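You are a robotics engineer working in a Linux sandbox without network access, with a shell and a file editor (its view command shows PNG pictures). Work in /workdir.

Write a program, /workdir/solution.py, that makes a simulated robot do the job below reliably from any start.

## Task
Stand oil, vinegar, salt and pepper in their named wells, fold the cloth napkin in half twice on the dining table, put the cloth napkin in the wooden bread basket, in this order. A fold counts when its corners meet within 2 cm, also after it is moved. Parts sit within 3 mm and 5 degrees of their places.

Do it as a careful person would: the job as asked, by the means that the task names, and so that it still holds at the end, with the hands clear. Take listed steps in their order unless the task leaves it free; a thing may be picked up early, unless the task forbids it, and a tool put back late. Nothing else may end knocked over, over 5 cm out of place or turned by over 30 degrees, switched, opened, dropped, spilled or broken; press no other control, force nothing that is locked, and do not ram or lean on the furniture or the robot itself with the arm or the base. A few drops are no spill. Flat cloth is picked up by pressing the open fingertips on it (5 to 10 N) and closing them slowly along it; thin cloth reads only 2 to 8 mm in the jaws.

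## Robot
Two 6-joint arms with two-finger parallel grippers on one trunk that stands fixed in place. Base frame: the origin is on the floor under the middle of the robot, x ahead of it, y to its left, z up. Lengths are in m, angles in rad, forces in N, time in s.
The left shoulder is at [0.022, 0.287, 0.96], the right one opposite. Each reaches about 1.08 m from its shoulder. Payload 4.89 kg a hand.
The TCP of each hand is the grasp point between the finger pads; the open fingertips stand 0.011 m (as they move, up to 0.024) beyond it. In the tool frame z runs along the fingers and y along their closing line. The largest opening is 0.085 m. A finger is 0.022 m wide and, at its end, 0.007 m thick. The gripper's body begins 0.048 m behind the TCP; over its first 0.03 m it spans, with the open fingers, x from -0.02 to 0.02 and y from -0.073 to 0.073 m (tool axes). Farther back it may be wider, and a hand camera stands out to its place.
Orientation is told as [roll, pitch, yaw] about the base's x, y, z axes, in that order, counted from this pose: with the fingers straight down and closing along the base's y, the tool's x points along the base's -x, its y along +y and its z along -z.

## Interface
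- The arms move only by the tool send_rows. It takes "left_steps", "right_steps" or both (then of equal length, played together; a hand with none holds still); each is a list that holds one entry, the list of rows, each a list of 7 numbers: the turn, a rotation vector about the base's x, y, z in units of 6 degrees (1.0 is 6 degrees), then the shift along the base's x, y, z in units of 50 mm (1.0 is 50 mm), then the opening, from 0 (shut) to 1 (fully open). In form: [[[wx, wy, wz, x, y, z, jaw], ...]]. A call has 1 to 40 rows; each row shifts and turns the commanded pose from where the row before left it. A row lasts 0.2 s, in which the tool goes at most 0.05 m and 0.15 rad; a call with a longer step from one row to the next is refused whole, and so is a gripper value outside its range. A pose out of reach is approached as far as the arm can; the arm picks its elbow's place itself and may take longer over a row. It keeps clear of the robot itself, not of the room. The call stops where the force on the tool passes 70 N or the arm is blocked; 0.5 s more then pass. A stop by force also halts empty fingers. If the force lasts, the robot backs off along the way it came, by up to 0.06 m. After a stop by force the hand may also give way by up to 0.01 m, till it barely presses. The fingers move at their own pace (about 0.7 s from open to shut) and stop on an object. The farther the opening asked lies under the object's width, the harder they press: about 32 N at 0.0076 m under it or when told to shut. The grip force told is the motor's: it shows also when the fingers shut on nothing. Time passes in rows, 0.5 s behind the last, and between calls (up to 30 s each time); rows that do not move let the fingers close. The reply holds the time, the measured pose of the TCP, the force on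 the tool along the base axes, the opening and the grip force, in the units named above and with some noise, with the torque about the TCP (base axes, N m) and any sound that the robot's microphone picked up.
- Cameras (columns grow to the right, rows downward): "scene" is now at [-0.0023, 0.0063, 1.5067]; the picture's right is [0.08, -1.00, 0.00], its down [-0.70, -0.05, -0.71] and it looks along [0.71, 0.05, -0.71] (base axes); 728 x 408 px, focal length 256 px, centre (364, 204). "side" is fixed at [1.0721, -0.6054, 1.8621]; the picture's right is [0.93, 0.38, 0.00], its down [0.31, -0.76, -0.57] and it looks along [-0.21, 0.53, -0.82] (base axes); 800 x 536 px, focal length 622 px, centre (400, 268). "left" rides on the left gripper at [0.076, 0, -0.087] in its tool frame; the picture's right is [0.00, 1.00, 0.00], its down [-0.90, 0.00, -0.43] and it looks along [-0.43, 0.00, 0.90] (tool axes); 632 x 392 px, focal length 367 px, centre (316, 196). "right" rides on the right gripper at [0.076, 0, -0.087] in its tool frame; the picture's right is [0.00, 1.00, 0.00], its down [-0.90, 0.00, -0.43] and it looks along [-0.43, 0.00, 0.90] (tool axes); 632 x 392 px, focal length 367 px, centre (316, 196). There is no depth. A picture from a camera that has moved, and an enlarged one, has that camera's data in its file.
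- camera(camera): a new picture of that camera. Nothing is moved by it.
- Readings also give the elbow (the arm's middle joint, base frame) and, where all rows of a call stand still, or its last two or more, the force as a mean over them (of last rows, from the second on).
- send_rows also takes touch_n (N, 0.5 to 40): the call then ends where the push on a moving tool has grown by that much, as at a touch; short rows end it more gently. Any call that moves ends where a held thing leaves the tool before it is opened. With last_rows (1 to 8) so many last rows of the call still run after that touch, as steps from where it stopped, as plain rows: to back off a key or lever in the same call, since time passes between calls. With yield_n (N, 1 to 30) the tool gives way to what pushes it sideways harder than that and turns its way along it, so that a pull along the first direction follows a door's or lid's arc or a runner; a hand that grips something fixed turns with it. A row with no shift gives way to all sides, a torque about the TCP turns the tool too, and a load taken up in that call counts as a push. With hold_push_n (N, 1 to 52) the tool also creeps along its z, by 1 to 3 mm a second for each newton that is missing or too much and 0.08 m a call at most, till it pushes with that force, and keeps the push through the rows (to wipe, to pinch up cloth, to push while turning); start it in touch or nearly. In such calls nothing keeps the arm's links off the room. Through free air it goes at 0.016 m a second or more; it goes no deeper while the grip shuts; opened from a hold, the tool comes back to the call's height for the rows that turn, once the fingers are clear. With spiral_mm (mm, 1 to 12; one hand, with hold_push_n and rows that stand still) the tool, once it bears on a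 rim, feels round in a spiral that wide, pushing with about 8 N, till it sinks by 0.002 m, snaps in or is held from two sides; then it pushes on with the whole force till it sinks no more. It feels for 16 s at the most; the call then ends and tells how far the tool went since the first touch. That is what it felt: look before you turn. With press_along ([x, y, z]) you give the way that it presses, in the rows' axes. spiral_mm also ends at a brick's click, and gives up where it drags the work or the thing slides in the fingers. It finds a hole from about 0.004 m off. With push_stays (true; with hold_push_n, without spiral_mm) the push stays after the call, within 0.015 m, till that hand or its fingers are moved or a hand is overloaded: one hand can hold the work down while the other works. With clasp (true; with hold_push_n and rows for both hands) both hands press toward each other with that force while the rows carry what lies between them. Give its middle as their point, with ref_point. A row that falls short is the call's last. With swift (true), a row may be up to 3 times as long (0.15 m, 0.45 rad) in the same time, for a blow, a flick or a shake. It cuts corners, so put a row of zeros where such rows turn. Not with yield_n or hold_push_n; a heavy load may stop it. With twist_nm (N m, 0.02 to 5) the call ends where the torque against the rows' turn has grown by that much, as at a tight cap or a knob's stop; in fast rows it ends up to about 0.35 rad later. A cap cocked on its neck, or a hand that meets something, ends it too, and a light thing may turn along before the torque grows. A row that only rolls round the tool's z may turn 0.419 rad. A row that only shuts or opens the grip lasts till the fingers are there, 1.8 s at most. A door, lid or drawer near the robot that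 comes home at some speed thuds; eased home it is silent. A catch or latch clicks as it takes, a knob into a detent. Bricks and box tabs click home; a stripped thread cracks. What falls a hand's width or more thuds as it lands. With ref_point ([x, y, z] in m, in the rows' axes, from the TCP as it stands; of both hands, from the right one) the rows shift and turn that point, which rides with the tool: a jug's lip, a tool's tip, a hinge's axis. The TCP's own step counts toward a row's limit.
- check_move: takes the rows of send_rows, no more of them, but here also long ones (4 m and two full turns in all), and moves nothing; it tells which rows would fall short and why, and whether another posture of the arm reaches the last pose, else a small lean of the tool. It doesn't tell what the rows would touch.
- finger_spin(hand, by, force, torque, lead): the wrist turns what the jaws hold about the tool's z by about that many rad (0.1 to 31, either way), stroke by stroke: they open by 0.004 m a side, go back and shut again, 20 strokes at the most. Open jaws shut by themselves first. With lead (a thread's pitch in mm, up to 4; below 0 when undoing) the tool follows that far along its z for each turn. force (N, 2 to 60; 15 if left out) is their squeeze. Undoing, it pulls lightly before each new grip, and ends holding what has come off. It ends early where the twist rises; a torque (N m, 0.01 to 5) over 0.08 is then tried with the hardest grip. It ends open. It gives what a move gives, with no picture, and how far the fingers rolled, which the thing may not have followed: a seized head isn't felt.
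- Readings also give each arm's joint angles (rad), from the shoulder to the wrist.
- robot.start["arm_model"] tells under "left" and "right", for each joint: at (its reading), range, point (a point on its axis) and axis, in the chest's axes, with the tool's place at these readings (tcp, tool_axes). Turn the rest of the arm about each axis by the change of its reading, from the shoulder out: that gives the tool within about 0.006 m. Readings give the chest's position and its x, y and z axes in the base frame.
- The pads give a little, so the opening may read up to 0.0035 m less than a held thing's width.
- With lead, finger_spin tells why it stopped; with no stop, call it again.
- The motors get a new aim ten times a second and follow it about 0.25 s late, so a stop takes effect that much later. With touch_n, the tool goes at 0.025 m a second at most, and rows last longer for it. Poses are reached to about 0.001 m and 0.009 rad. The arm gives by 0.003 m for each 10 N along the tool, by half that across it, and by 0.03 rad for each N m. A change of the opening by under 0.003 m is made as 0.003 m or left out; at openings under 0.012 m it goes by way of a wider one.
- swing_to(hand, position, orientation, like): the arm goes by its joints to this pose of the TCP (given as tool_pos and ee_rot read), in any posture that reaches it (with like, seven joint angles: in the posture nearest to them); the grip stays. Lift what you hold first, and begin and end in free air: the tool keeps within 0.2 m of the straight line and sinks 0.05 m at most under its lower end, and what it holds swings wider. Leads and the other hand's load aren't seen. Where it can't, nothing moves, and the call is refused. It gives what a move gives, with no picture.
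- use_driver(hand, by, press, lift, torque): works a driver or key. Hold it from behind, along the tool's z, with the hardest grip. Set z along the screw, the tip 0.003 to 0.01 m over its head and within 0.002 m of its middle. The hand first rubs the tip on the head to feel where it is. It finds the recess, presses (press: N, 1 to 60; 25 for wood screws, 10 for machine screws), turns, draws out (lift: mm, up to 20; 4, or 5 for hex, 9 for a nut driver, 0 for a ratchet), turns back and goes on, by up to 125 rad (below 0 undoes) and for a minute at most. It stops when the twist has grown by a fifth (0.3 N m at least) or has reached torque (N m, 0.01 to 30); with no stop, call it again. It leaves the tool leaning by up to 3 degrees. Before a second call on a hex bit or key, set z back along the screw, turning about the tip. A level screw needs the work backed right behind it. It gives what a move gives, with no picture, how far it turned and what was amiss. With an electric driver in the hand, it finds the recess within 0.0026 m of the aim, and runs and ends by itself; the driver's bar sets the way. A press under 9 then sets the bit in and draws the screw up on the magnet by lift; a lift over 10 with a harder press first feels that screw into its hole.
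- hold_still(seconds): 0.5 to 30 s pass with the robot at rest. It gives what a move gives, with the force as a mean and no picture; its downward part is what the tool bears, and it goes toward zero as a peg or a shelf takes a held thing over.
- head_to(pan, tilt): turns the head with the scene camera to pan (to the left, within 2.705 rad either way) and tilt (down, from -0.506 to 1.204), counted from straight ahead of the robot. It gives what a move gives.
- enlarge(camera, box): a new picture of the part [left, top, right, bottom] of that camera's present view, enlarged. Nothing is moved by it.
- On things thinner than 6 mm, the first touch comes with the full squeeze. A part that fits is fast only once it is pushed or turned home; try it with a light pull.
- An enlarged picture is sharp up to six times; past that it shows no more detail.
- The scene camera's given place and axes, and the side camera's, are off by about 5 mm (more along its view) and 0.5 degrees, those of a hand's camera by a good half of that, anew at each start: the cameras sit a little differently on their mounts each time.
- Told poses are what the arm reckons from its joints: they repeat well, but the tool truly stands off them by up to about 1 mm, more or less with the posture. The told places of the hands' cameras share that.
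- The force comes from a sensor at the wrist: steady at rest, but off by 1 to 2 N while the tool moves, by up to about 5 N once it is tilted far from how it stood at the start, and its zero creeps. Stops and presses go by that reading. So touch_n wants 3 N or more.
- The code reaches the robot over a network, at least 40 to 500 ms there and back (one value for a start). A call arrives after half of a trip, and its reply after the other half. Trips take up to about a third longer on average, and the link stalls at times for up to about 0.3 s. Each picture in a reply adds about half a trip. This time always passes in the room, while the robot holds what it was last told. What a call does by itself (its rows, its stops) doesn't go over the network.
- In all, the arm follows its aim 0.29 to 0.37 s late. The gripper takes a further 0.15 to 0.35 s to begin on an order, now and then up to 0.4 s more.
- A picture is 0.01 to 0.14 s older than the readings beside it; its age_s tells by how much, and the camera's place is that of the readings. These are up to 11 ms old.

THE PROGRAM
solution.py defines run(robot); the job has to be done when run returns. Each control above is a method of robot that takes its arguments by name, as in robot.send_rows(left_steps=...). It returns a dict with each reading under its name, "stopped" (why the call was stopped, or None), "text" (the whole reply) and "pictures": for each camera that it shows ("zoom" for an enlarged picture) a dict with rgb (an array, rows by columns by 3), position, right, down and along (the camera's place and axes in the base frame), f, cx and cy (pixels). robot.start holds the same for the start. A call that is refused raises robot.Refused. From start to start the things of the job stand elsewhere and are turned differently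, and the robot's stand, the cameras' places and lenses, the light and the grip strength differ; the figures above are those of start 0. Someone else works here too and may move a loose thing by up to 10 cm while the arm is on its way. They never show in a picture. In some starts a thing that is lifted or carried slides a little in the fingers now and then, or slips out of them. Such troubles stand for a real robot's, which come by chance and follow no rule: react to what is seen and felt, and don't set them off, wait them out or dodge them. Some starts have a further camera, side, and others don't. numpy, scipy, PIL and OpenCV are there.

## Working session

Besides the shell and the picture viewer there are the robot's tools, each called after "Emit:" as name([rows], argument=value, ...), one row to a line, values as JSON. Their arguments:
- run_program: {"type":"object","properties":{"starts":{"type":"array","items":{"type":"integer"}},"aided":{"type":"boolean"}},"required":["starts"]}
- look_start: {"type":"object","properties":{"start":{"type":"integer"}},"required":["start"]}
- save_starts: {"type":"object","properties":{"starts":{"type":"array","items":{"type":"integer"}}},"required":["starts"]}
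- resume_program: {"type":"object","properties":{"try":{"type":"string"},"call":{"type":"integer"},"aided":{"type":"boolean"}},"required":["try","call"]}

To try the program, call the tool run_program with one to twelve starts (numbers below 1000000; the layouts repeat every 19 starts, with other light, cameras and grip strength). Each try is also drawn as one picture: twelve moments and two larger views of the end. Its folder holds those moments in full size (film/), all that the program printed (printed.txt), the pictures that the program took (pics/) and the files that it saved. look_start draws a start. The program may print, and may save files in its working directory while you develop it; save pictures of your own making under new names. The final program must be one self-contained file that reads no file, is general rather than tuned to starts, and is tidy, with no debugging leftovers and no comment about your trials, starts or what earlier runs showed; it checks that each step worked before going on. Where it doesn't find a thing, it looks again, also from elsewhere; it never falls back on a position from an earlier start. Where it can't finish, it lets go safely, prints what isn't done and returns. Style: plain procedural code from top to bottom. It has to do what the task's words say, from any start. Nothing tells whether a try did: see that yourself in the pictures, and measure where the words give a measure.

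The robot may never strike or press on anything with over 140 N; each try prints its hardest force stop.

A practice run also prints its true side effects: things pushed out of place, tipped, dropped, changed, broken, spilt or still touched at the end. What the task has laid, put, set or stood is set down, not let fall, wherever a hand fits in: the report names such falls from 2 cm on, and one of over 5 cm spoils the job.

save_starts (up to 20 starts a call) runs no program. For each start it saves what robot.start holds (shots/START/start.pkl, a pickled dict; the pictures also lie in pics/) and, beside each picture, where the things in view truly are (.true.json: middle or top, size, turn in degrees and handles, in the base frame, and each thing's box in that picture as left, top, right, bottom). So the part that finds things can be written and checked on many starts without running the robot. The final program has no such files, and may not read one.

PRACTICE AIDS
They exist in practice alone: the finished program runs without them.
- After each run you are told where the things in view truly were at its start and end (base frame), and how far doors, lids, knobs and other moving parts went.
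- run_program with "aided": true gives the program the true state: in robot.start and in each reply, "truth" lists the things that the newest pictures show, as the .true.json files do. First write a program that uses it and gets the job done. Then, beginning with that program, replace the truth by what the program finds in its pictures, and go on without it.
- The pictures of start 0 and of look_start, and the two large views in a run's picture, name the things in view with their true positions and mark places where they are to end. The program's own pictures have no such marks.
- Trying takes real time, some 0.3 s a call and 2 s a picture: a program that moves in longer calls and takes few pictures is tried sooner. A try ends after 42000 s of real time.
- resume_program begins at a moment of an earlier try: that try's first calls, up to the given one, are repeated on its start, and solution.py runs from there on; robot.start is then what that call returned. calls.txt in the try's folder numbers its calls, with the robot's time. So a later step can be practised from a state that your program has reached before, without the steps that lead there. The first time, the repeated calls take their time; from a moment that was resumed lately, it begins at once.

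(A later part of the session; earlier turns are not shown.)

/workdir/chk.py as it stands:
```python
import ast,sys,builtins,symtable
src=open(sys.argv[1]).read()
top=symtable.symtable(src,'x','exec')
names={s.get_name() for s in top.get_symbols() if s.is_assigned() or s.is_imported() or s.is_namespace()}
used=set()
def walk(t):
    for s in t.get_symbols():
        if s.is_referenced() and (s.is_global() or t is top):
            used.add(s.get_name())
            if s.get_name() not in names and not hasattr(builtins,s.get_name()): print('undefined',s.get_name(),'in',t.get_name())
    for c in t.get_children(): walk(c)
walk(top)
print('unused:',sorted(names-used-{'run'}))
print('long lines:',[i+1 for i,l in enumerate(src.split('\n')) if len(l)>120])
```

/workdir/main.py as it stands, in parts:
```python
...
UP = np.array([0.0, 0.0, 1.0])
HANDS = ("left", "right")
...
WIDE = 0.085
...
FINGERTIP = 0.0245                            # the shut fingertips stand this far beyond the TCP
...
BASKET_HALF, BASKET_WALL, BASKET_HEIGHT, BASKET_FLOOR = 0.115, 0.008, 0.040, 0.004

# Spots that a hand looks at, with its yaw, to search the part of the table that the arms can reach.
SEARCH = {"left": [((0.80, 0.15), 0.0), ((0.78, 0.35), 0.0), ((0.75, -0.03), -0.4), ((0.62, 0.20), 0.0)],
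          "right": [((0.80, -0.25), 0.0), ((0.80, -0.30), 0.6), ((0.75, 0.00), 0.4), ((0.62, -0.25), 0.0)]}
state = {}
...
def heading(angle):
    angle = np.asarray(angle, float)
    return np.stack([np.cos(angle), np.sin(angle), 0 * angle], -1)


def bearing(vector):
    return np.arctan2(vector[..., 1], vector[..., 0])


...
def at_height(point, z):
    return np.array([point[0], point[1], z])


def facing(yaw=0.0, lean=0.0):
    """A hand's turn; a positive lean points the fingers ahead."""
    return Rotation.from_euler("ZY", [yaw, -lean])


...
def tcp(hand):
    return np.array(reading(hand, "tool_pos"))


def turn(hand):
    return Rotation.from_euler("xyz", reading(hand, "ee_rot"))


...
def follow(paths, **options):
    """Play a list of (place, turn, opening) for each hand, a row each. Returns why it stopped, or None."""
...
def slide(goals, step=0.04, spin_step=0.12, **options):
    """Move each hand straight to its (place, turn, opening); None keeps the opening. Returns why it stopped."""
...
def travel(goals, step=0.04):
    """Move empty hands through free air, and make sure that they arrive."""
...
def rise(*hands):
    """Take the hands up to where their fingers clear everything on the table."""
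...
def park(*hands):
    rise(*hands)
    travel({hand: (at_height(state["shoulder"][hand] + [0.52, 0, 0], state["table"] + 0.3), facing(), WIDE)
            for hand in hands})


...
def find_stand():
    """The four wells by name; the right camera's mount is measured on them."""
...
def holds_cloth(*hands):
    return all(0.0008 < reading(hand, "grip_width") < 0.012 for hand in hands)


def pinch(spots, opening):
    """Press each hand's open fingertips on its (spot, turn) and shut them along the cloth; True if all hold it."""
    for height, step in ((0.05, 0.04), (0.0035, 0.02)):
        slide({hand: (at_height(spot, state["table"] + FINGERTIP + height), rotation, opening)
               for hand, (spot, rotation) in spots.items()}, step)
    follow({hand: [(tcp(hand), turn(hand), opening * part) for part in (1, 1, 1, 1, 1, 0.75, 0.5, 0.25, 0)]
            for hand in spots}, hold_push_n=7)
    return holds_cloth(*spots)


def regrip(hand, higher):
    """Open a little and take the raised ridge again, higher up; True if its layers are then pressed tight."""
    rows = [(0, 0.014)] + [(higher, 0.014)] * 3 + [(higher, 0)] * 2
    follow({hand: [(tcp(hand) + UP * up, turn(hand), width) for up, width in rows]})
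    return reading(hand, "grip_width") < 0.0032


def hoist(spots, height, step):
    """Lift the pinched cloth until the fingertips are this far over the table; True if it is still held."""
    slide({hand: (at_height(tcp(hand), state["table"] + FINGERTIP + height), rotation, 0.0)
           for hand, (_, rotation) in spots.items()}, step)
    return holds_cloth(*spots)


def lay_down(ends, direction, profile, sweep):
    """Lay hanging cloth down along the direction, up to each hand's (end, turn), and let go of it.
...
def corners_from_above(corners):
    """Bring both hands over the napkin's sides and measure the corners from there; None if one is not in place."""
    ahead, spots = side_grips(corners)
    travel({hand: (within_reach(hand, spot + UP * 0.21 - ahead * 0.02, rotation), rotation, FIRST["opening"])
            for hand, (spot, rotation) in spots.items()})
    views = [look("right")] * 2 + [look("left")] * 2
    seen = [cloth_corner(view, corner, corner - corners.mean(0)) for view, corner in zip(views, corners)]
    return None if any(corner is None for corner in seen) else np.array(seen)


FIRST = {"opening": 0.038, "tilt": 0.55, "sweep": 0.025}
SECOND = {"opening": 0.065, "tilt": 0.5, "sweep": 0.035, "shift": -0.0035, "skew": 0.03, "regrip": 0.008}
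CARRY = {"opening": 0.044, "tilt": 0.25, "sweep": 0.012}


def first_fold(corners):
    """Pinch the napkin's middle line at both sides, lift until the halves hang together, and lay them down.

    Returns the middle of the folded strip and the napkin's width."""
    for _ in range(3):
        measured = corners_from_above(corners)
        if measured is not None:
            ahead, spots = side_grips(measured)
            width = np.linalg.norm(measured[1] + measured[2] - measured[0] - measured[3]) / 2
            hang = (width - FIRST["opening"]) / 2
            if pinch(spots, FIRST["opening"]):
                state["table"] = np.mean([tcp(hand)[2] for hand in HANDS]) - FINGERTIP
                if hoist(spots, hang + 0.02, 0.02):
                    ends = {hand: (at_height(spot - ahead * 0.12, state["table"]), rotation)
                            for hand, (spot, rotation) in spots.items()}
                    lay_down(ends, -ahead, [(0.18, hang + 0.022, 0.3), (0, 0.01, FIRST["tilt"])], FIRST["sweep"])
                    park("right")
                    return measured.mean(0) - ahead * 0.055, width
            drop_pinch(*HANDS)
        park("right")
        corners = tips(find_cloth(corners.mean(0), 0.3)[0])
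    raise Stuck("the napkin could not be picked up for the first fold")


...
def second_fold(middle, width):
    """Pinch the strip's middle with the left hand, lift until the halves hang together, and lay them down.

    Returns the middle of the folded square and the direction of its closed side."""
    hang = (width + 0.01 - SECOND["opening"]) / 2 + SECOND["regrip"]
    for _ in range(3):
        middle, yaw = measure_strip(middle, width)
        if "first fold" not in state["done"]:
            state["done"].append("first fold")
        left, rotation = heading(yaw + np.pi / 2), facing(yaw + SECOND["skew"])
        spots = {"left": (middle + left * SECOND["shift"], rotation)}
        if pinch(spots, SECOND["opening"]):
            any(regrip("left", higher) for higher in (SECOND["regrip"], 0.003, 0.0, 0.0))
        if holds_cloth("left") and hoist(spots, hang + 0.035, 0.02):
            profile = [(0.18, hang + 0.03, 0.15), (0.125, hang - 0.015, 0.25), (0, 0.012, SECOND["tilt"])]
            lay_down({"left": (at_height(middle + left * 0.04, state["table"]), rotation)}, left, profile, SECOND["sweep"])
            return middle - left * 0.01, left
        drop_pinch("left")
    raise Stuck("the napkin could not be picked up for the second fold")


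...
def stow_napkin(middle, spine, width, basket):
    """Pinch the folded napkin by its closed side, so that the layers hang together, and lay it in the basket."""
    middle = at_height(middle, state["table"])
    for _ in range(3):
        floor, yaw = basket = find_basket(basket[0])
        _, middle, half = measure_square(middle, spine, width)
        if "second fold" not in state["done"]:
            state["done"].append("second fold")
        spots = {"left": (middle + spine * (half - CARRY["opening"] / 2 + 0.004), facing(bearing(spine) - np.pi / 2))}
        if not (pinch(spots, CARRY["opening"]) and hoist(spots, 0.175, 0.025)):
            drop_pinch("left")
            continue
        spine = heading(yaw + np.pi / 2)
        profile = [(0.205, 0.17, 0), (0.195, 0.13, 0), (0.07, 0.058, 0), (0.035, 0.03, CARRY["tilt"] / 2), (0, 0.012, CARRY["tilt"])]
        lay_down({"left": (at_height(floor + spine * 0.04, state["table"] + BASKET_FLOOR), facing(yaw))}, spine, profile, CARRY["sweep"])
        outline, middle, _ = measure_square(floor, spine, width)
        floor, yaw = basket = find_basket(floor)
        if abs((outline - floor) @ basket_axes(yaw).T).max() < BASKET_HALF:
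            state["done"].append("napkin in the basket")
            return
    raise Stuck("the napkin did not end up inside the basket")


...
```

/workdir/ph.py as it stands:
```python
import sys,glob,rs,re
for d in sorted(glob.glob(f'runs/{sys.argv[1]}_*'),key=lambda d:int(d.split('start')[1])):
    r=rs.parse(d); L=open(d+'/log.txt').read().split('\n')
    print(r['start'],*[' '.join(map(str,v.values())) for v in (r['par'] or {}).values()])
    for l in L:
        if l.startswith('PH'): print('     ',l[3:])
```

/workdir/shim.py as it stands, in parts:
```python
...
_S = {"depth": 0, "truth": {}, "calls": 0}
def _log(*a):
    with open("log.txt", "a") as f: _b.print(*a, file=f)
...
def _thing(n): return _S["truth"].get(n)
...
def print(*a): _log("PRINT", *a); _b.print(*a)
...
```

View /workdir/my/a.png

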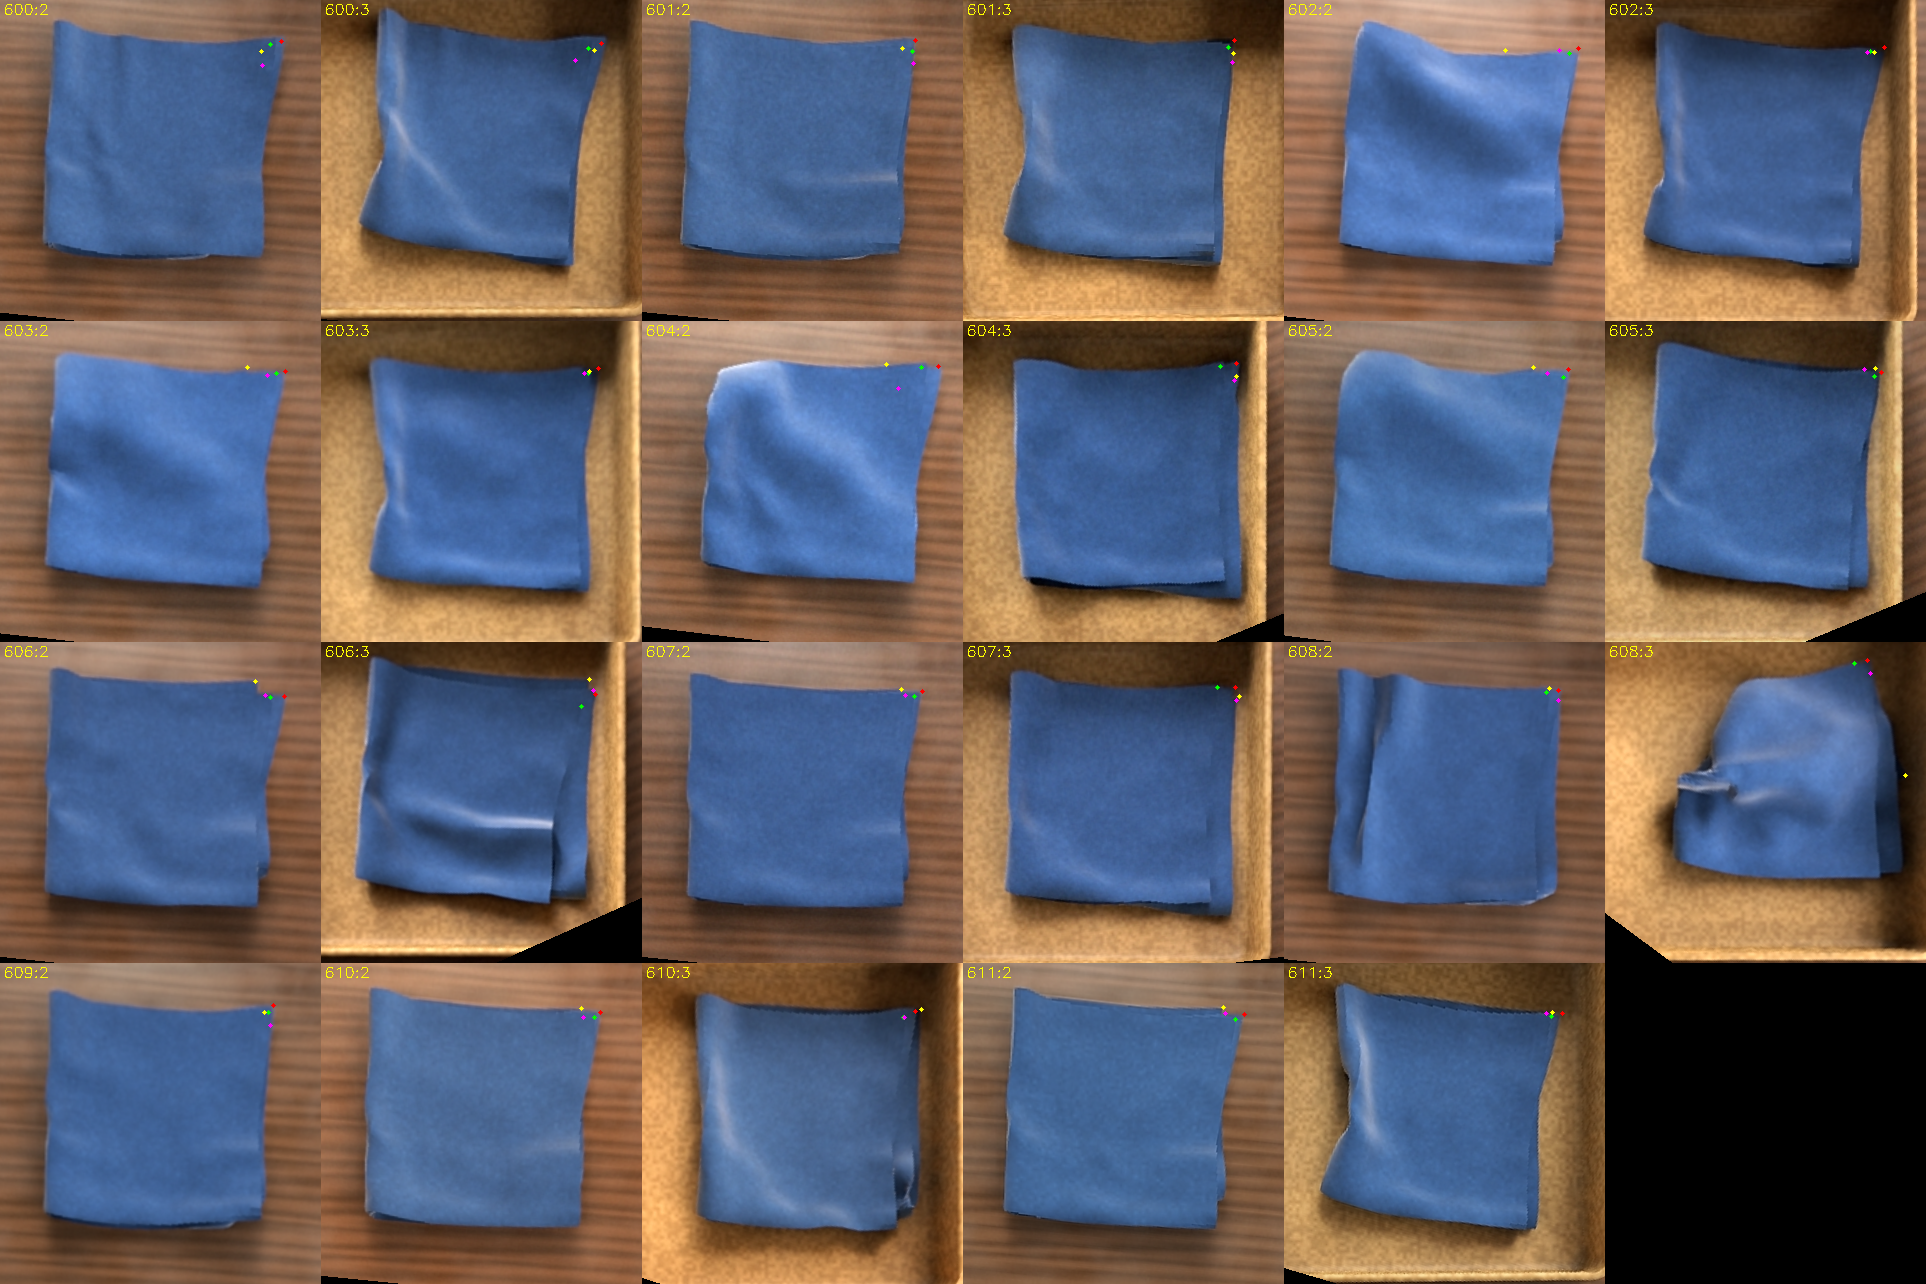

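```bash
cd /workdir
for s in 602 603 604 605; do grep -E "measure_strip|pinch|regrip|hoist|lay_down" runs/019_start$s/log.txt | sed -n 4,8p | cut -c1-120; done; sed -n 50,60p runs/019_start602/calls.txt | cut -c1-150; grep -E "mount" runs/019_start602/log.txt; ls runs/019_start602/film
```

```text
  90.4 #45 w649  measure_strip  -> ([0.7571,0.0384,0.7528], 0.1102)
 103.1 #48 w830  pinch  -> True
 106.1 #49 w895  regrip left -> True
 108.7 #50 w947  hoist  -> True
 119.0 #54 w1116  lay_down  -> None
  89.7 #45 w652  measure_strip  -> ([0.7583,0.0379,0.7526], 0.1099)
 102.7 #48 w827  pinch  -> True
 105.7 #49 w889  regrip left -> True
 108.5 #50 w947  hoist  -> True
 119.0 #54 w1135  lay_down  -> None
  80.2 #45 w631  measure_strip  -> ([0.7556,0.0378,0.7527], 0.1190)
  92.0 #48 w769  pinch  -> True
  94.9 #49 w823  regrip left -> True
  97.2 #50 w867  hoist  -> True
 106.4 #54 w1008  lay_down  -> None
 113.7 #63 w894  measure_strip  -> ([0.757,0.0409,0.7526], 0.1297)
 126.1 #66 w1065  pinch  -> True
 128.9 #67 w1108  regrip left -> True
 131.5 #68 w1151  hoist  -> True
 141.5 #72 w1291  lay_down  -> None
50 108.7 s send_rows
51 111.0 s send_rows
52 115.1 s send_rows
53 117.1 s send_rows
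54 119.0 s send_rows
55 121.6 s send_rows
56 121.8 s camera
57 126.0 s send_rows
58 126.1 s camera
59 129.0 s send_rows
60 130.4 s send_rows
   mount [-0.0014 -0.0001 -0.0036  0.0002  0.0005 -0.0032]
   mount [-0.0003 -0.0013  0.0028  0.0014 -0.0041  0.0008]
00_0s.png
01_10s.png
02_22s.png
03_40s.png
04_54s.png
05_79s.png
06_93s.png
07_109s.png
08_122s.png
09_137s.png
10_144s.png
11_153s.png
```

```bash
cd /workdir && cp exp.py exp019.py && cat > expf2.py <<'EOF'
def _phase(tag, yaw):
    for cam in ("scene", "right"):
        _S["truth"].pop("cloth napkin", None)
        state["robot"].camera(camera=cam); o = _thing("cloth napkin")
        if o and "own_corners" in o: break
    else: return _log("PH", tag, "unseen")
    c = np.array(o["own_corners"]); ax = np.array([heading(yaw), heading(yaw + np.pi / 2), UP]); q = (c - c[1]) @ ax.T * 1000
    _b.print("PH", tag, " ".join("%d,%d,%d" % tuple(q[i].round()) for i in (0, 3, 2)), "FR", "%d,%d,%d" % tuple(((c[1] - at_height(tcp("left"), .75)) @ ax.T * 1000).round()), "top", o["top_z"], "M", round(max(np.linalg.norm(a - b) for a in q for b in q)))
def _lay(end, rotation, direction, profile, sweep, yaw, stops=()):
    profile = np.array(profile)[::-1]
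    def pose(before):
        height, tilt = (np.interp(before, profile[:, 0], profile[:, column]) for column in (1, 2))
        r = Rotation.from_rotvec(np.cross(UP, direction) * tilt) * rotation
        return end - direction * before + UP * height + r.apply(UP) * FINGERTIP, r, 0.0
    befores = np.array([profile[-1, 0], *np.arange(0, profile[-1, 0], 0.012)[::-1]])
    slide({"left": pose(befores[0])}, 0.02, 0.08); _phase("over", yaw)
    last = 1
    for stop in (*stops, 0):
        follow({"left": [pose(b) for b in befores[(befores < last) & (befores >= stop)]]}); _phase(f"at{stop}", yaw); last = stop
        if stops: state["robot"].camera(camera="right")
    slope = np.sin(profile[0, 2])
    rows = [(0.003 * k, 0.004 * k * slope, 0.0085 * k) for k in (1, 2, 3)]
    rows += [(0.009 + sweep * k / 3, 0.012 * slope + 0.002 * k, 0.0255) for k in (1, 2, 3)]
    follow({"left": [(tcp("left") + direction * on + UP * up, turn("left"), width) for on, up, width in rows]})
    rise("left"); _phase("end", yaw)
def _run(robot):
    state.update(robot=robot, reply=robot.start, table=.75, done=[], opening={"left": 0.0, "right": WIDE}, mount={h: np.zeros(6) for h in HANDS},
                 shoulder={"left": np.array([.06, .42, .96]), "right": np.array([.06, -.42, .96])})
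    rotation = turn("left"); yaw = rotation.as_euler("ZYX")[0] - .03; left = heading(yaw + np.pi / 2); middle = at_height(tcp("left"), .75) + left * .0035
    hang = .13
    if STOPS:
        travel({"right": (np.array([.92, -.27, .93]), facing(1.9, .6), WIDE)}); state["robot"].camera(camera="right")
    _phase("hung", yaw)
    _lay(middle + left * END, rotation, left, eval(PROFILE), .035, yaw, STOPS)
EOF
cat > mk.sh <<'EOF'
#!/bin/bash
# mk.sh EXPFILE "python lines"
(cat main.py shim.py $1; echo "$2") > solution.py
EOF
chmod +x mk.sh; ./mk.sh expf2.py 'END=.04; STOPS=(.14,.115,.07); PROFILE="[(0.18, hang + 0.03, 0.15), (0.125, hang - 0.015, 0.25), (0, 0.012, .5)]"'
```

```text
(no output)
```

Emit:
resume_program(try="019_start602", call=50, aided=true)

```text
start 602: the program ran to its end; ended at 115 s after 3 calls; force stops 0; side effects: napkin is still touched; picture: runs/020_start602/film.png
truly, at the start (base frame, m): oil cruet middle [0.925, -0.285, 0.816], turned 0.0 degrees; vinegar cruet middle [0.85, -0.195, 0.816], turned 0.0 degrees; salt cellar middle [0.925, -0.195, 0.803], turned 0.0 degrees; pepper pot middle [0.85, -0.285, 0.803], turned 0.0 degrees; cloth napkin middle [0.821, 0.051, 0.751], its own corners [[0.686, -0.125, 0.751], [0.985, -0.085, 0.751], [0.952, 0.217, 0.751], [0.651, 0.177, 0.751]], 100% lying open; dining table top [1.0, 0.05, 0.75], turned 0.0 degrees; wooden bread basket top [0.745, 0.385, 0.754], turned -87.0 degrees; cruet stand middle [0.72, -0.24, 0.779], turned -90.0 degrees; cruet board middle [0.8, -0.24, 0.758], turned -90.0 degrees
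truly, at the end (base frame, m): oil cruet middle [0.925, -0.285, 0.816], turned 0.0 degrees; vinegar cruet middle [0.85, -0.195, 0.816], turned 0.0 degrees; salt cellar middle [0.925, -0.195, 0.803], turned 0.0 degrees; pepper pot middle [0.85, -0.285, 0.803], turned 0.0 degrees; cloth napkin middle [0.757, 0.037, 0.864], its own corners [[0.826, 0.05, 0.78], [0.819, 0.027, 0.787], [0.825, 0.068, 0.793], [0.821, 0.06, 0.79]], 7% lying open; dining table top [1.0, 0.05, 0.75], turned 0.0 degrees; wooden bread basket top [0.745, 0.385, 0.754], turned -87.0 degrees; cruet board middle [0.8, -0.24, 0.758], turned -90.0 degrees; cruet stand middle [0.72, -0.24, 0.779], turned -90.0 degrees; wooden bread basket middle [0.745, 0.385, 0.77], turned -87.0 degrees
truly, parts that move: green mailer right front ear turns from 90 (shut) to 0 (open) degrees: -0 at the start, -0 to -0 on the way, -0 at the end; green mailer front wall turns from 90 (shut) to 0 (open) degrees: 0 at the start, 0 to 0 on the way, 0 at the end; green mailer left front ear turns from 90 (shut) to 0 (open) degrees: -0 at the start, -0 to -0 on the way, -0 at the end
```

```bash
cd /workdir && cat runs/020_start602/log.txt | cut -c1-200; cat runs/020_start602/calls.txt | tail -4
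```

```text
EXC Traceback (most recent call last):
  File "solution.py", line 1124, in run
    _run(_Robot(robot))
    ~~~~^^^^^^^^^^^^^^^
  File "solution.py", line 1159, in _run
    travel({"right": (np.array([.92, -.27, .93]), facing(1.9, .6), WIDE)}); state["robot"].camera(camera="right")
    ~~~~~~^^^^^^^^^^^^^^^^^^^^^^^^^^^^^^^^^^^^^^^^^^^^^^^^^^^^^^^^^^^^^^^^
  File "solution.py", line 145, in travel
    raise Stuck("a hand did not get where it was sent")
<run_path>.Stuck: a hand did not get where it was sent

END wall 933 cpu 1
50 108.7 s send_rows
51 113.1 s send_rows
52 114.3 s send_rows
53 115.3 s send_rows
```

```bash
cd /workdir && python3 - <<'EOF'
s=open('expf2.py').read()
s=s.replace('''    if STOPS:
        travel({"right": (np.array([.92, -.27, .93]), facing(1.9, .6), WIDE)}); state["robot"].camera(camera="right")
''','').replace('''        if stops: state["robot"].camera(camera="right")
''','')
open('expf2.py','w').write(s)
EOF
./mk.sh expf2.py 'END=.04; STOPS=(.14,.115,.07); PROFILE="[(0.18, hang + 0.03, 0.15), (0.125, hang - 0.015, 0.25), (0, 0.012, .5)]"'
```

```text
(no output)
```

Emit:
resume_program(try="019_start602", call=50, aided=true)

```text
start 602: the program ran to its end; ended at 124 s after 14 calls; force stops 0; side effects: none; picture: runs/021_start602/film.png
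truly, at the start (base frame, m): oil cruet middle [0.925, -0.285, 0.816], turned 0.0 degrees; vinegar cruet middle [0.85, -0.195, 0.816], turned 0.0 degrees; salt cellar middle [0.925, -0.195, 0.803], turned 0.0 degrees; pepper pot middle [0.85, -0.285, 0.803], turned 0.0 degrees; cloth napkin middle [0.821, 0.051, 0.751], its own corners [[0.686, -0.125, 0.751], [0.985, -0.085, 0.751], [0.952, 0.217, 0.751], [0.651, 0.177, 0.751]], 100% lying open; dining table top [1.0, 0.05, 0.75], turned 0.0 degrees; wooden bread basket top [0.745, 0.385, 0.754], turned -87.0 degrees; cruet stand middle [0.72, -0.24, 0.779], turned -90.0 degrees; cruet board middle [0.8, -0.24, 0.758], turned -90.0 degrees
truly, at the end (base frame, m): oil cruet middle [0.925, -0.285, 0.816], turned 0.0 degrees; vinegar cruet middle [0.85, -0.195, 0.816], turned 0.0 degrees; salt cellar middle [0.925, -0.195, 0.803], turned 0.0 degrees; pepper pot middle [0.85, -0.285, 0.803], turned 0.0 degrees; cloth napkin middle [0.753, 0.03, 0.755], its own corners [[0.833, -0.047, 0.751], [0.83, -0.041, 0.753], [0.831, -0.024, 0.751], [0.829, -0.035, 0.751]], 25% lying open; dining table top [1.0, 0.05, 0.75], turned 0.0 degrees; wooden bread basket top [0.745, 0.385, 0.754], turned -87.0 degrees; wooden bread basket middle [0.745, 0.385, 0.77], turned -87.0 degrees; cruet stand middle [0.72, -0.24, 0.779], turned -90.0 degrees; cruet board middle [0.8, -0.24, 0.758], turned -90.0 degrees
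truly, parts that move: green mailer right front ear turns from 90 (shut) to 0 (open) degrees: -0 at the start, -0 to -0 on the way, -0 at the end; green mailer front wall turns from 90 (shut) to 0 (open) degrees: 0 at the start, 0 to 0 on the way, 0 at the end
PH hung 10,24,-7 7,33,4 13,38,6 FR 60,-16,37 top 0.941 M 40
PH over 3,20,-7 -3,27,3 2,34,3 FR 54,-4,28 top 0.934 M 34
PH at0.14 7,23,1 -8,40,1 -1,47,1 FR 57,-22,0 top 0.905 M 47
PH at0.115 6,20,0 1,28,0 -1,47,0 FR 58,-46,1 top 0.884 M 47
PH at0.07 3,17,1 -2,25,1 -4,43,1 FR 62,-94,0 top 0.843 M 43
PH at0 3,-7,-2 1,5,-2 4,17,-2 FR 64,-138,3 top 0.782 M 24
PH end 2,-6,-2 0,6,-2 3,17,-2 FR 65,-183,3 top 0.771 M 23
```

```bash
cd /workdir; ./mk.sh expf2.py 'END=.08; STOPS=(); PROFILE="[(0.24, hang + 0.03, 0.15), (0.125, hang - 0.015, 0.25), (0, 0.012, .5)]"'
```

```text
(no output)
```

Emit:
resume_program(try="019_start602", call=50, aided=true)

```text
start 602: the program ran to its end; ended at 121 s after 8 calls; force stops 0; side effects: none; picture: runs/022_start602/film.png
truly, at the start (base frame, m): oil cruet middle [0.925, -0.285, 0.816], turned 0.0 degrees; vinegar cruet middle [0.85, -0.195, 0.816], turned 0.0 degrees; salt cellar middle [0.925, -0.195, 0.803], turned 0.0 degrees; pepper pot middle [0.85, -0.285, 0.803], turned 0.0 degrees; cloth napkin middle [0.821, 0.051, 0.751], its own corners [[0.686, -0.125, 0.751], [0.985, -0.085, 0.751], [0.952, 0.217, 0.751], [0.651, 0.177, 0.751]], 100% lying open; dining table top [1.0, 0.05, 0.75], turned 0.0 degrees; wooden bread basket top [0.745, 0.385, 0.754], turned -87.0 degrees; cruet stand middle [0.72, -0.24, 0.779], turned -90.0 degrees; cruet board middle [0.8, -0.24, 0.758], turned -90.0 degrees
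truly, at the end (base frame, m): oil cruet middle [0.925, -0.285, 0.816], turned 0.0 degrees; vinegar cruet middle [0.85, -0.195, 0.816], turned 0.0 degrees; salt cellar middle [0.925, -0.195, 0.803], turned 0.0 degrees; pepper pot middle [0.85, -0.285, 0.803], turned 0.0 degrees; cloth napkin middle [0.753, 0.071, 0.753], its own corners [[0.834, -0.004, 0.757], [0.829, 0.001, 0.759], [0.838, 0.014, 0.751], [0.823, 0.011, 0.75]], 27% lying open; dining table top [1.0, 0.05, 0.75], turned 0.0 degrees; wooden bread basket top [0.745, 0.385, 0.754], turned -87.0 degrees; wooden bread basket middle [0.745, 0.385, 0.77], turned -87.0 degrees; cruet stand middle [0.72, -0.24, 0.779], turned -90.0 degrees; cruet board middle [0.8, -0.24, 0.758], turned -90.0 degrees
truly, parts that move: green mailer right front ear turns from 90 (shut) to 0 (open) degrees: -0 at the start, -0 to -0 on the way, -0 at the end; green mailer front wall turns from 90 (shut) to 0 (open) degrees: 0 at the start, 0 to 0 on the way, 0 at the end
PH hung 10,24,-7 7,33,4 13,38,6 FR 60,-16,37 top 0.941 M 40
PH over 2,21,-8 -3,27,2 2,34,3 FR 55,-5,28 top 0.934 M 34
PH at0 4,-7,-2 -5,10,-9 10,11,-9 FR 68,-137,10 top 0.783 M 20
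PH end 4,-6,-2 -5,11,-9 10,12,-8 FR 68,-182,9 top 0.767 M 20
```

```bash
cd /workdir && ./mk.sh expf2.py 'END=.08; STOPS=(); PROFILE="[(0.23, hang + 0.03, 0.15), (0.175, hang - 0.015, 0.25), (0.05, 0.016, .5), (0, 0.012, .5)]"'
```

```text
(no output)
```

Emit:
resume_program(try="019_start602", call=50, aided=true)

```text
start 602: the program ran to its end; ended at 121 s after 8 calls; force stops 0; side effects: none; picture: runs/023_start602/film.png
truly, at the start (base frame, m): oil cruet middle [0.925, -0.285, 0.816], turned 0.0 degrees; vinegar cruet middle [0.85, -0.195, 0.816], turned 0.0 degrees; salt cellar middle [0.925, -0.195, 0.803], turned 0.0 degrees; pepper pot middle [0.85, -0.285, 0.803], turned 0.0 degrees; cloth napkin middle [0.821, 0.051, 0.751], its own corners [[0.686, -0.125, 0.751], [0.985, -0.085, 0.751], [0.952, 0.217, 0.751], [0.651, 0.177, 0.751]], 100% lying open; dining table top [1.0, 0.05, 0.75], turned 0.0 degrees; wooden bread basket top [0.745, 0.385, 0.754], turned -87.0 degrees; cruet stand middle [0.72, -0.24, 0.779], turned -90.0 degrees; cruet board middle [0.8, -0.24, 0.758], turned -90.0 degrees
truly, at the end (base frame, m): oil cruet middle [0.925, -0.285, 0.816], turned 0.0 degrees; vinegar cruet middle [0.85, -0.195, 0.816], turned 0.0 degrees; salt cellar middle [0.925, -0.195, 0.803], turned 0.0 degrees; pepper pot middle [0.85, -0.285, 0.803], turned 0.0 degrees; cloth napkin middle [0.752, 0.07, 0.753], its own corners [[0.834, -0.004, 0.751], [0.831, 0.002, 0.753], [0.834, 0.01, 0.751], [0.83, 0.008, 0.751]], 27% lying open; dining table top [1.0, 0.05, 0.75], turned 0.0 degrees; wooden bread basket top [0.745, 0.385, 0.754], turned -87.0 degrees; wooden bread basket middle [0.745, 0.385, 0.77],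 turned -87.0 degrees; cruet stand middle [0.72, -0.24, 0.779], turned -90.0 degrees; cruet board middle [0.8, -0.24, 0.758], turned -90.0 degrees
truly, parts that move: green mailer right front ear turns from 90 (shut) to 0 (open) degrees: -0 at the start, -0 to -0 on the way, -0 at the end; green mailer front wall turns from 90 (shut) to 0 (open) degrees: 0 at the start, 0 to 0 on the way, 0 at the end
PH hung 10,24,-7 7,33,4 13,38,6 FR 60,-16,37 top 0.941 M 40
PH over 4,19,-7 -3,27,2 2,34,3 FR 53,-6,27 top 0.934 M 34
PH at0 3,-7,-2 1,5,-2 5,7,-2 FR 69,-136,3 top 0.782 M 14
PH end 2,-6,-2 0,6,-2 4,8,-2 FR 70,-181,3 top 0.765 M 14
```

```bash
cd /workdir && ./mk.sh expf2.py 'END=.08; STOPS=(); PROFILE="[(0.23, hang + 0.03, 0.15), (0.175, hang - 0.015, 0.25), (0, 0.012, .5)]"'
```

```text
(no output)
```

Emit:
resume_program(try="019_start602", call=50, aided=true)

```text
start 602: the program ran to its end; ended at 121 s after 8 calls; force stops 0; side effects: none; picture: runs/024_start602/film.png
truly, at the start (base frame, m): oil cruet middle [0.925, -0.285, 0.816], turned 0.0 degrees; vinegar cruet middle [0.85, -0.195, 0.816], turned 0.0 degrees; salt cellar middle [0.925, -0.195, 0.803], turned 0.0 degrees; pepper pot middle [0.85, -0.285, 0.803], turned 0.0 degrees; cloth napkin middle [0.821, 0.051, 0.751], its own corners [[0.686, -0.125, 0.751], [0.985, -0.085, 0.751], [0.952, 0.217, 0.751], [0.651, 0.177, 0.751]], 100% lying open; dining table top [1.0, 0.05, 0.75], turned 0.0 degrees; wooden bread basket top [0.745, 0.385, 0.754], turned -87.0 degrees; cruet stand middle [0.72, -0.24, 0.779], turned -90.0 degrees; cruet board middle [0.8, -0.24, 0.758], turned -90.0 degrees
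truly, at the end (base frame, m): oil cruet middle [0.925, -0.285, 0.816], turned 0.0 degrees; vinegar cruet middle [0.85, -0.195, 0.816], turned 0.0 degrees; salt cellar middle [0.925, -0.195, 0.803], turned 0.0 degrees; pepper pot middle [0.85, -0.285, 0.803], turned 0.0 degrees; cloth napkin middle [0.754, 0.07, 0.753], its own corners [[0.836, -0.004, 0.751], [0.832, 0.002, 0.753], [0.838, 0.011, 0.751], [0.833, 0.007, 0.751]], 27% lying open; dining table top [1.0, 0.05, 0.75], turned 0.0 degrees; wooden bread basket top [0.745, 0.385, 0.754], turned -87.0 degrees; wooden bread basket middle [0.745, 0.385, 0.77], turned -87.0 degrees; cruet stand middle [0.72, -0.24, 0.779], turned -90.0 degrees; cruet board middle [0.8, -0.24, 0.758], turned -90.0 degrees
truly, parts that move: green mailer right front ear turns from 90 (shut) to 0 (open) degrees: -0 at the start, -0 to -0 on the way, -0 at the end; green mailer front wall turns from 90 (shut) to 0 (open) degrees: 0 at the start, 0 to 0 on the way, 0 at the end
PH hung 10,24,-7 7,33,4 13,38,6 FR 60,-16,37 top 0.941 M 40
PH over 4,19,-7 -3,27,2 2,34,3 FR 53,-6,27 top 0.934 M 34
PH at0 4,-7,-2 3,5,-2 8,8,-2 FR 69,-136,3 top 0.783 M 15
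PH end 3,-6,-2 2,5,-2 7,8,-2 FR 70,-180,3 top 0.766 M 15
```

```bash
cd /workdir
python3 - <<'EOF'
s=open('main.py').read()
def rep(a,b):
    global s
    assert s.count(a)==1,(s.count(a),a)
    s=s.replace(a,b)
rep('''def pinch(spots, opening):
    """Press each hand's open fingertips on its (spot, turn) and shut them along the cloth; True if all hold it."""
''','''def pinch(spots, opening, drift=np.zeros(3)):
    """Press each hand's open fingertips on its (spot, turn) and shut them along the cloth; True if all hold it.

    The hands shift by `drift` while the fingers shut."""
''')
rep('''    follow({hand: [(tcp(hand), turn(hand), opening * part) for part in (1, 1, 1, 1, 1, 0.75, 0.5, 0.25, 0)]
            for hand in spots}, hold_push_n=7)
''','''    parts = np.clip(np.linspace(1.6, -0.35, 14), 0, 1)
    follow({hand: [(tcp(hand) + drift * (1 - part), turn(hand), opening * part) for part in parts] for hand in spots},
           hold_push_n=7)
''')
rep('''FIRST = {"opening": 0.038, "tilt": 0.55, "sweep": 0.025}
SECOND = {"opening": 0.065, "tilt": 0.5, "sweep": 0.035, "shift": -0.0035, "skew": 0.03, "regrip": 0.008}
CARRY = {"opening": 0.044, "tilt": 0.25, "sweep": 0.012}


''','')
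rep('''
# Spots that a hand looks at''','''
# The cloth. The opening sets how much of it is drawn up between the fingers.
FIRST_PINCH, SECOND_PINCH, CARRY_PINCH = 0.038, 0.065, 0.038
SECOND_SHIFT, SECOND_SKEW = -0.005, 0.03      # make up for the upper half's longer way round the fold

# Spots that a hand looks at''')
s=s.replace('FIRST["opening"]','FIRST_PINCH').replace('FIRST["tilt"]','0.55').replace('FIRST["sweep"]','0.025')
rep('''    hang = (width + 0.01 - SECOND["opening"]) / 2 + SECOND["regrip"]
''','''    hang = (width - SECOND_PINCH) / 2 + 0.013
''')
rep('''        left, rotation = heading(yaw + np.pi / 2), facing(yaw + SECOND["skew"])
        spots = {"left": (middle + left * SECOND["shift"], rotation)}
        if pinch(spots, SECOND["opening"]):
            any(regrip("left", higher) for higher in (SECOND["regrip"], 0.003, 0.0, 0.0))
        if holds_cloth("left") and hoist(spots, hang + 0.035, 0.02):
            profile = [(0.18, hang + 0.03, 0.15), (0.125, hang - 0.015, 0.25), (0, 0.012, SECOND["tilt"])]
            lay_down({"left": (at_height(middle + left * 0.04, state["table"]), rotation)}, left, profile, SECOND["sweep"])
            return middle - left * 0.01, left
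''','''        left, rotation = heading(yaw + np.pi / 2), facing(yaw + SECOND_SKEW)
        spots = {"left": (middle + left * SECOND_SHIFT, rotation)}
        if pinch(spots, SECOND_PINCH):
            for higher in (0.008, 0.003, 0.0, 0.0):
                if regrip("left", higher):
                    break
        if holds_cloth("left") and hoist(spots, hang + 0.035, 0.02):
            profile = [(0.24, hang + 0.03, 0.15), (0.185, hang - 0.015, 0.25), (0.06, 0.016, 0.5), (0, 0.012, 0.5)]
            lay_down({"left": (at_height(middle + left * 0.08, state["table"]), rotation)}, left, profile, 0.035)
            return middle + left * 0.03, left
''')
rep('''    """Pinch the strip's middle with the left hand, lift until the halves hang together, and lay them down.

    Returns the middle''','''    """Pinch the strip's middle with the left hand, lift until the halves hang together, and lay them down.

    The last stretch drags them along the table, which pulls the layers straight.
    Returns the middle''')
rep('''        spots = {"left": (middle + spine * (half - CARRY["opening"] / 2 + 0.004), facing(bearing(spine) - np.pi / 2))}
        if not (pinch(spots, CARRY["opening"]) and hoist(spots, 0.175, 0.025)):
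''','''        spots = {"left": (middle + spine * (half - CARRY_PINCH / 2 + 0.004), facing(bearing(spine) - np.pi / 2))}
        if not (pinch(spots, CARRY_PINCH, -spine * CARRY_PINCH / 2) and hoist(spots, 0.175, 0.025)):
''')
rep('''        profile = [(0.205, 0.17, 0), (0.195, 0.13, 0), (0.07, 0.058, 0), (0.035, 0.03, CARRY["tilt"] / 2), (0, 0.012, CARRY["tilt"])]
        lay_down({"left": (at_height(floor + spine * 0.04, state["table"] + BASKET_FLOOR), facing(yaw))}, spine, profile, CARRY["sweep"])
''','''        profile = [(0.165, 0.17, 0), (0.143, 0.12, 0), (0.06, 0.06, 0.125), (0, 0.012, 0.25)]
        end = at_height(floor + spine * 0.04, state["table"] + BASKET_FLOOR)
        lay_down({"left": (end, facing(yaw))}, spine, profile, 0.012)
''')
rep('''    """Pinch the folded napkin by its closed side, so that the layers hang together, and lay it in the basket."""
''','''    """Pinch the folded napkin by its closed side, so that the layers hang together, and lay it in the basket.

    The inner finger stays where it is set down, and so keeps the layers from sliding over each other."""
''')
open('main.py','w').write(s)
EOF
python3 chk.py main.py
cat > expc.py <<'EOF'
def _setup(n):
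    global stand_bottles
    stand_bottles = lambda: (find_stand(), park("right"), {})[2]
EOF
./mk.sh expc.py ''; python3 -c "import solution"
```

```text
unused: ['see_lying']
long lines: [683, 1046]
```

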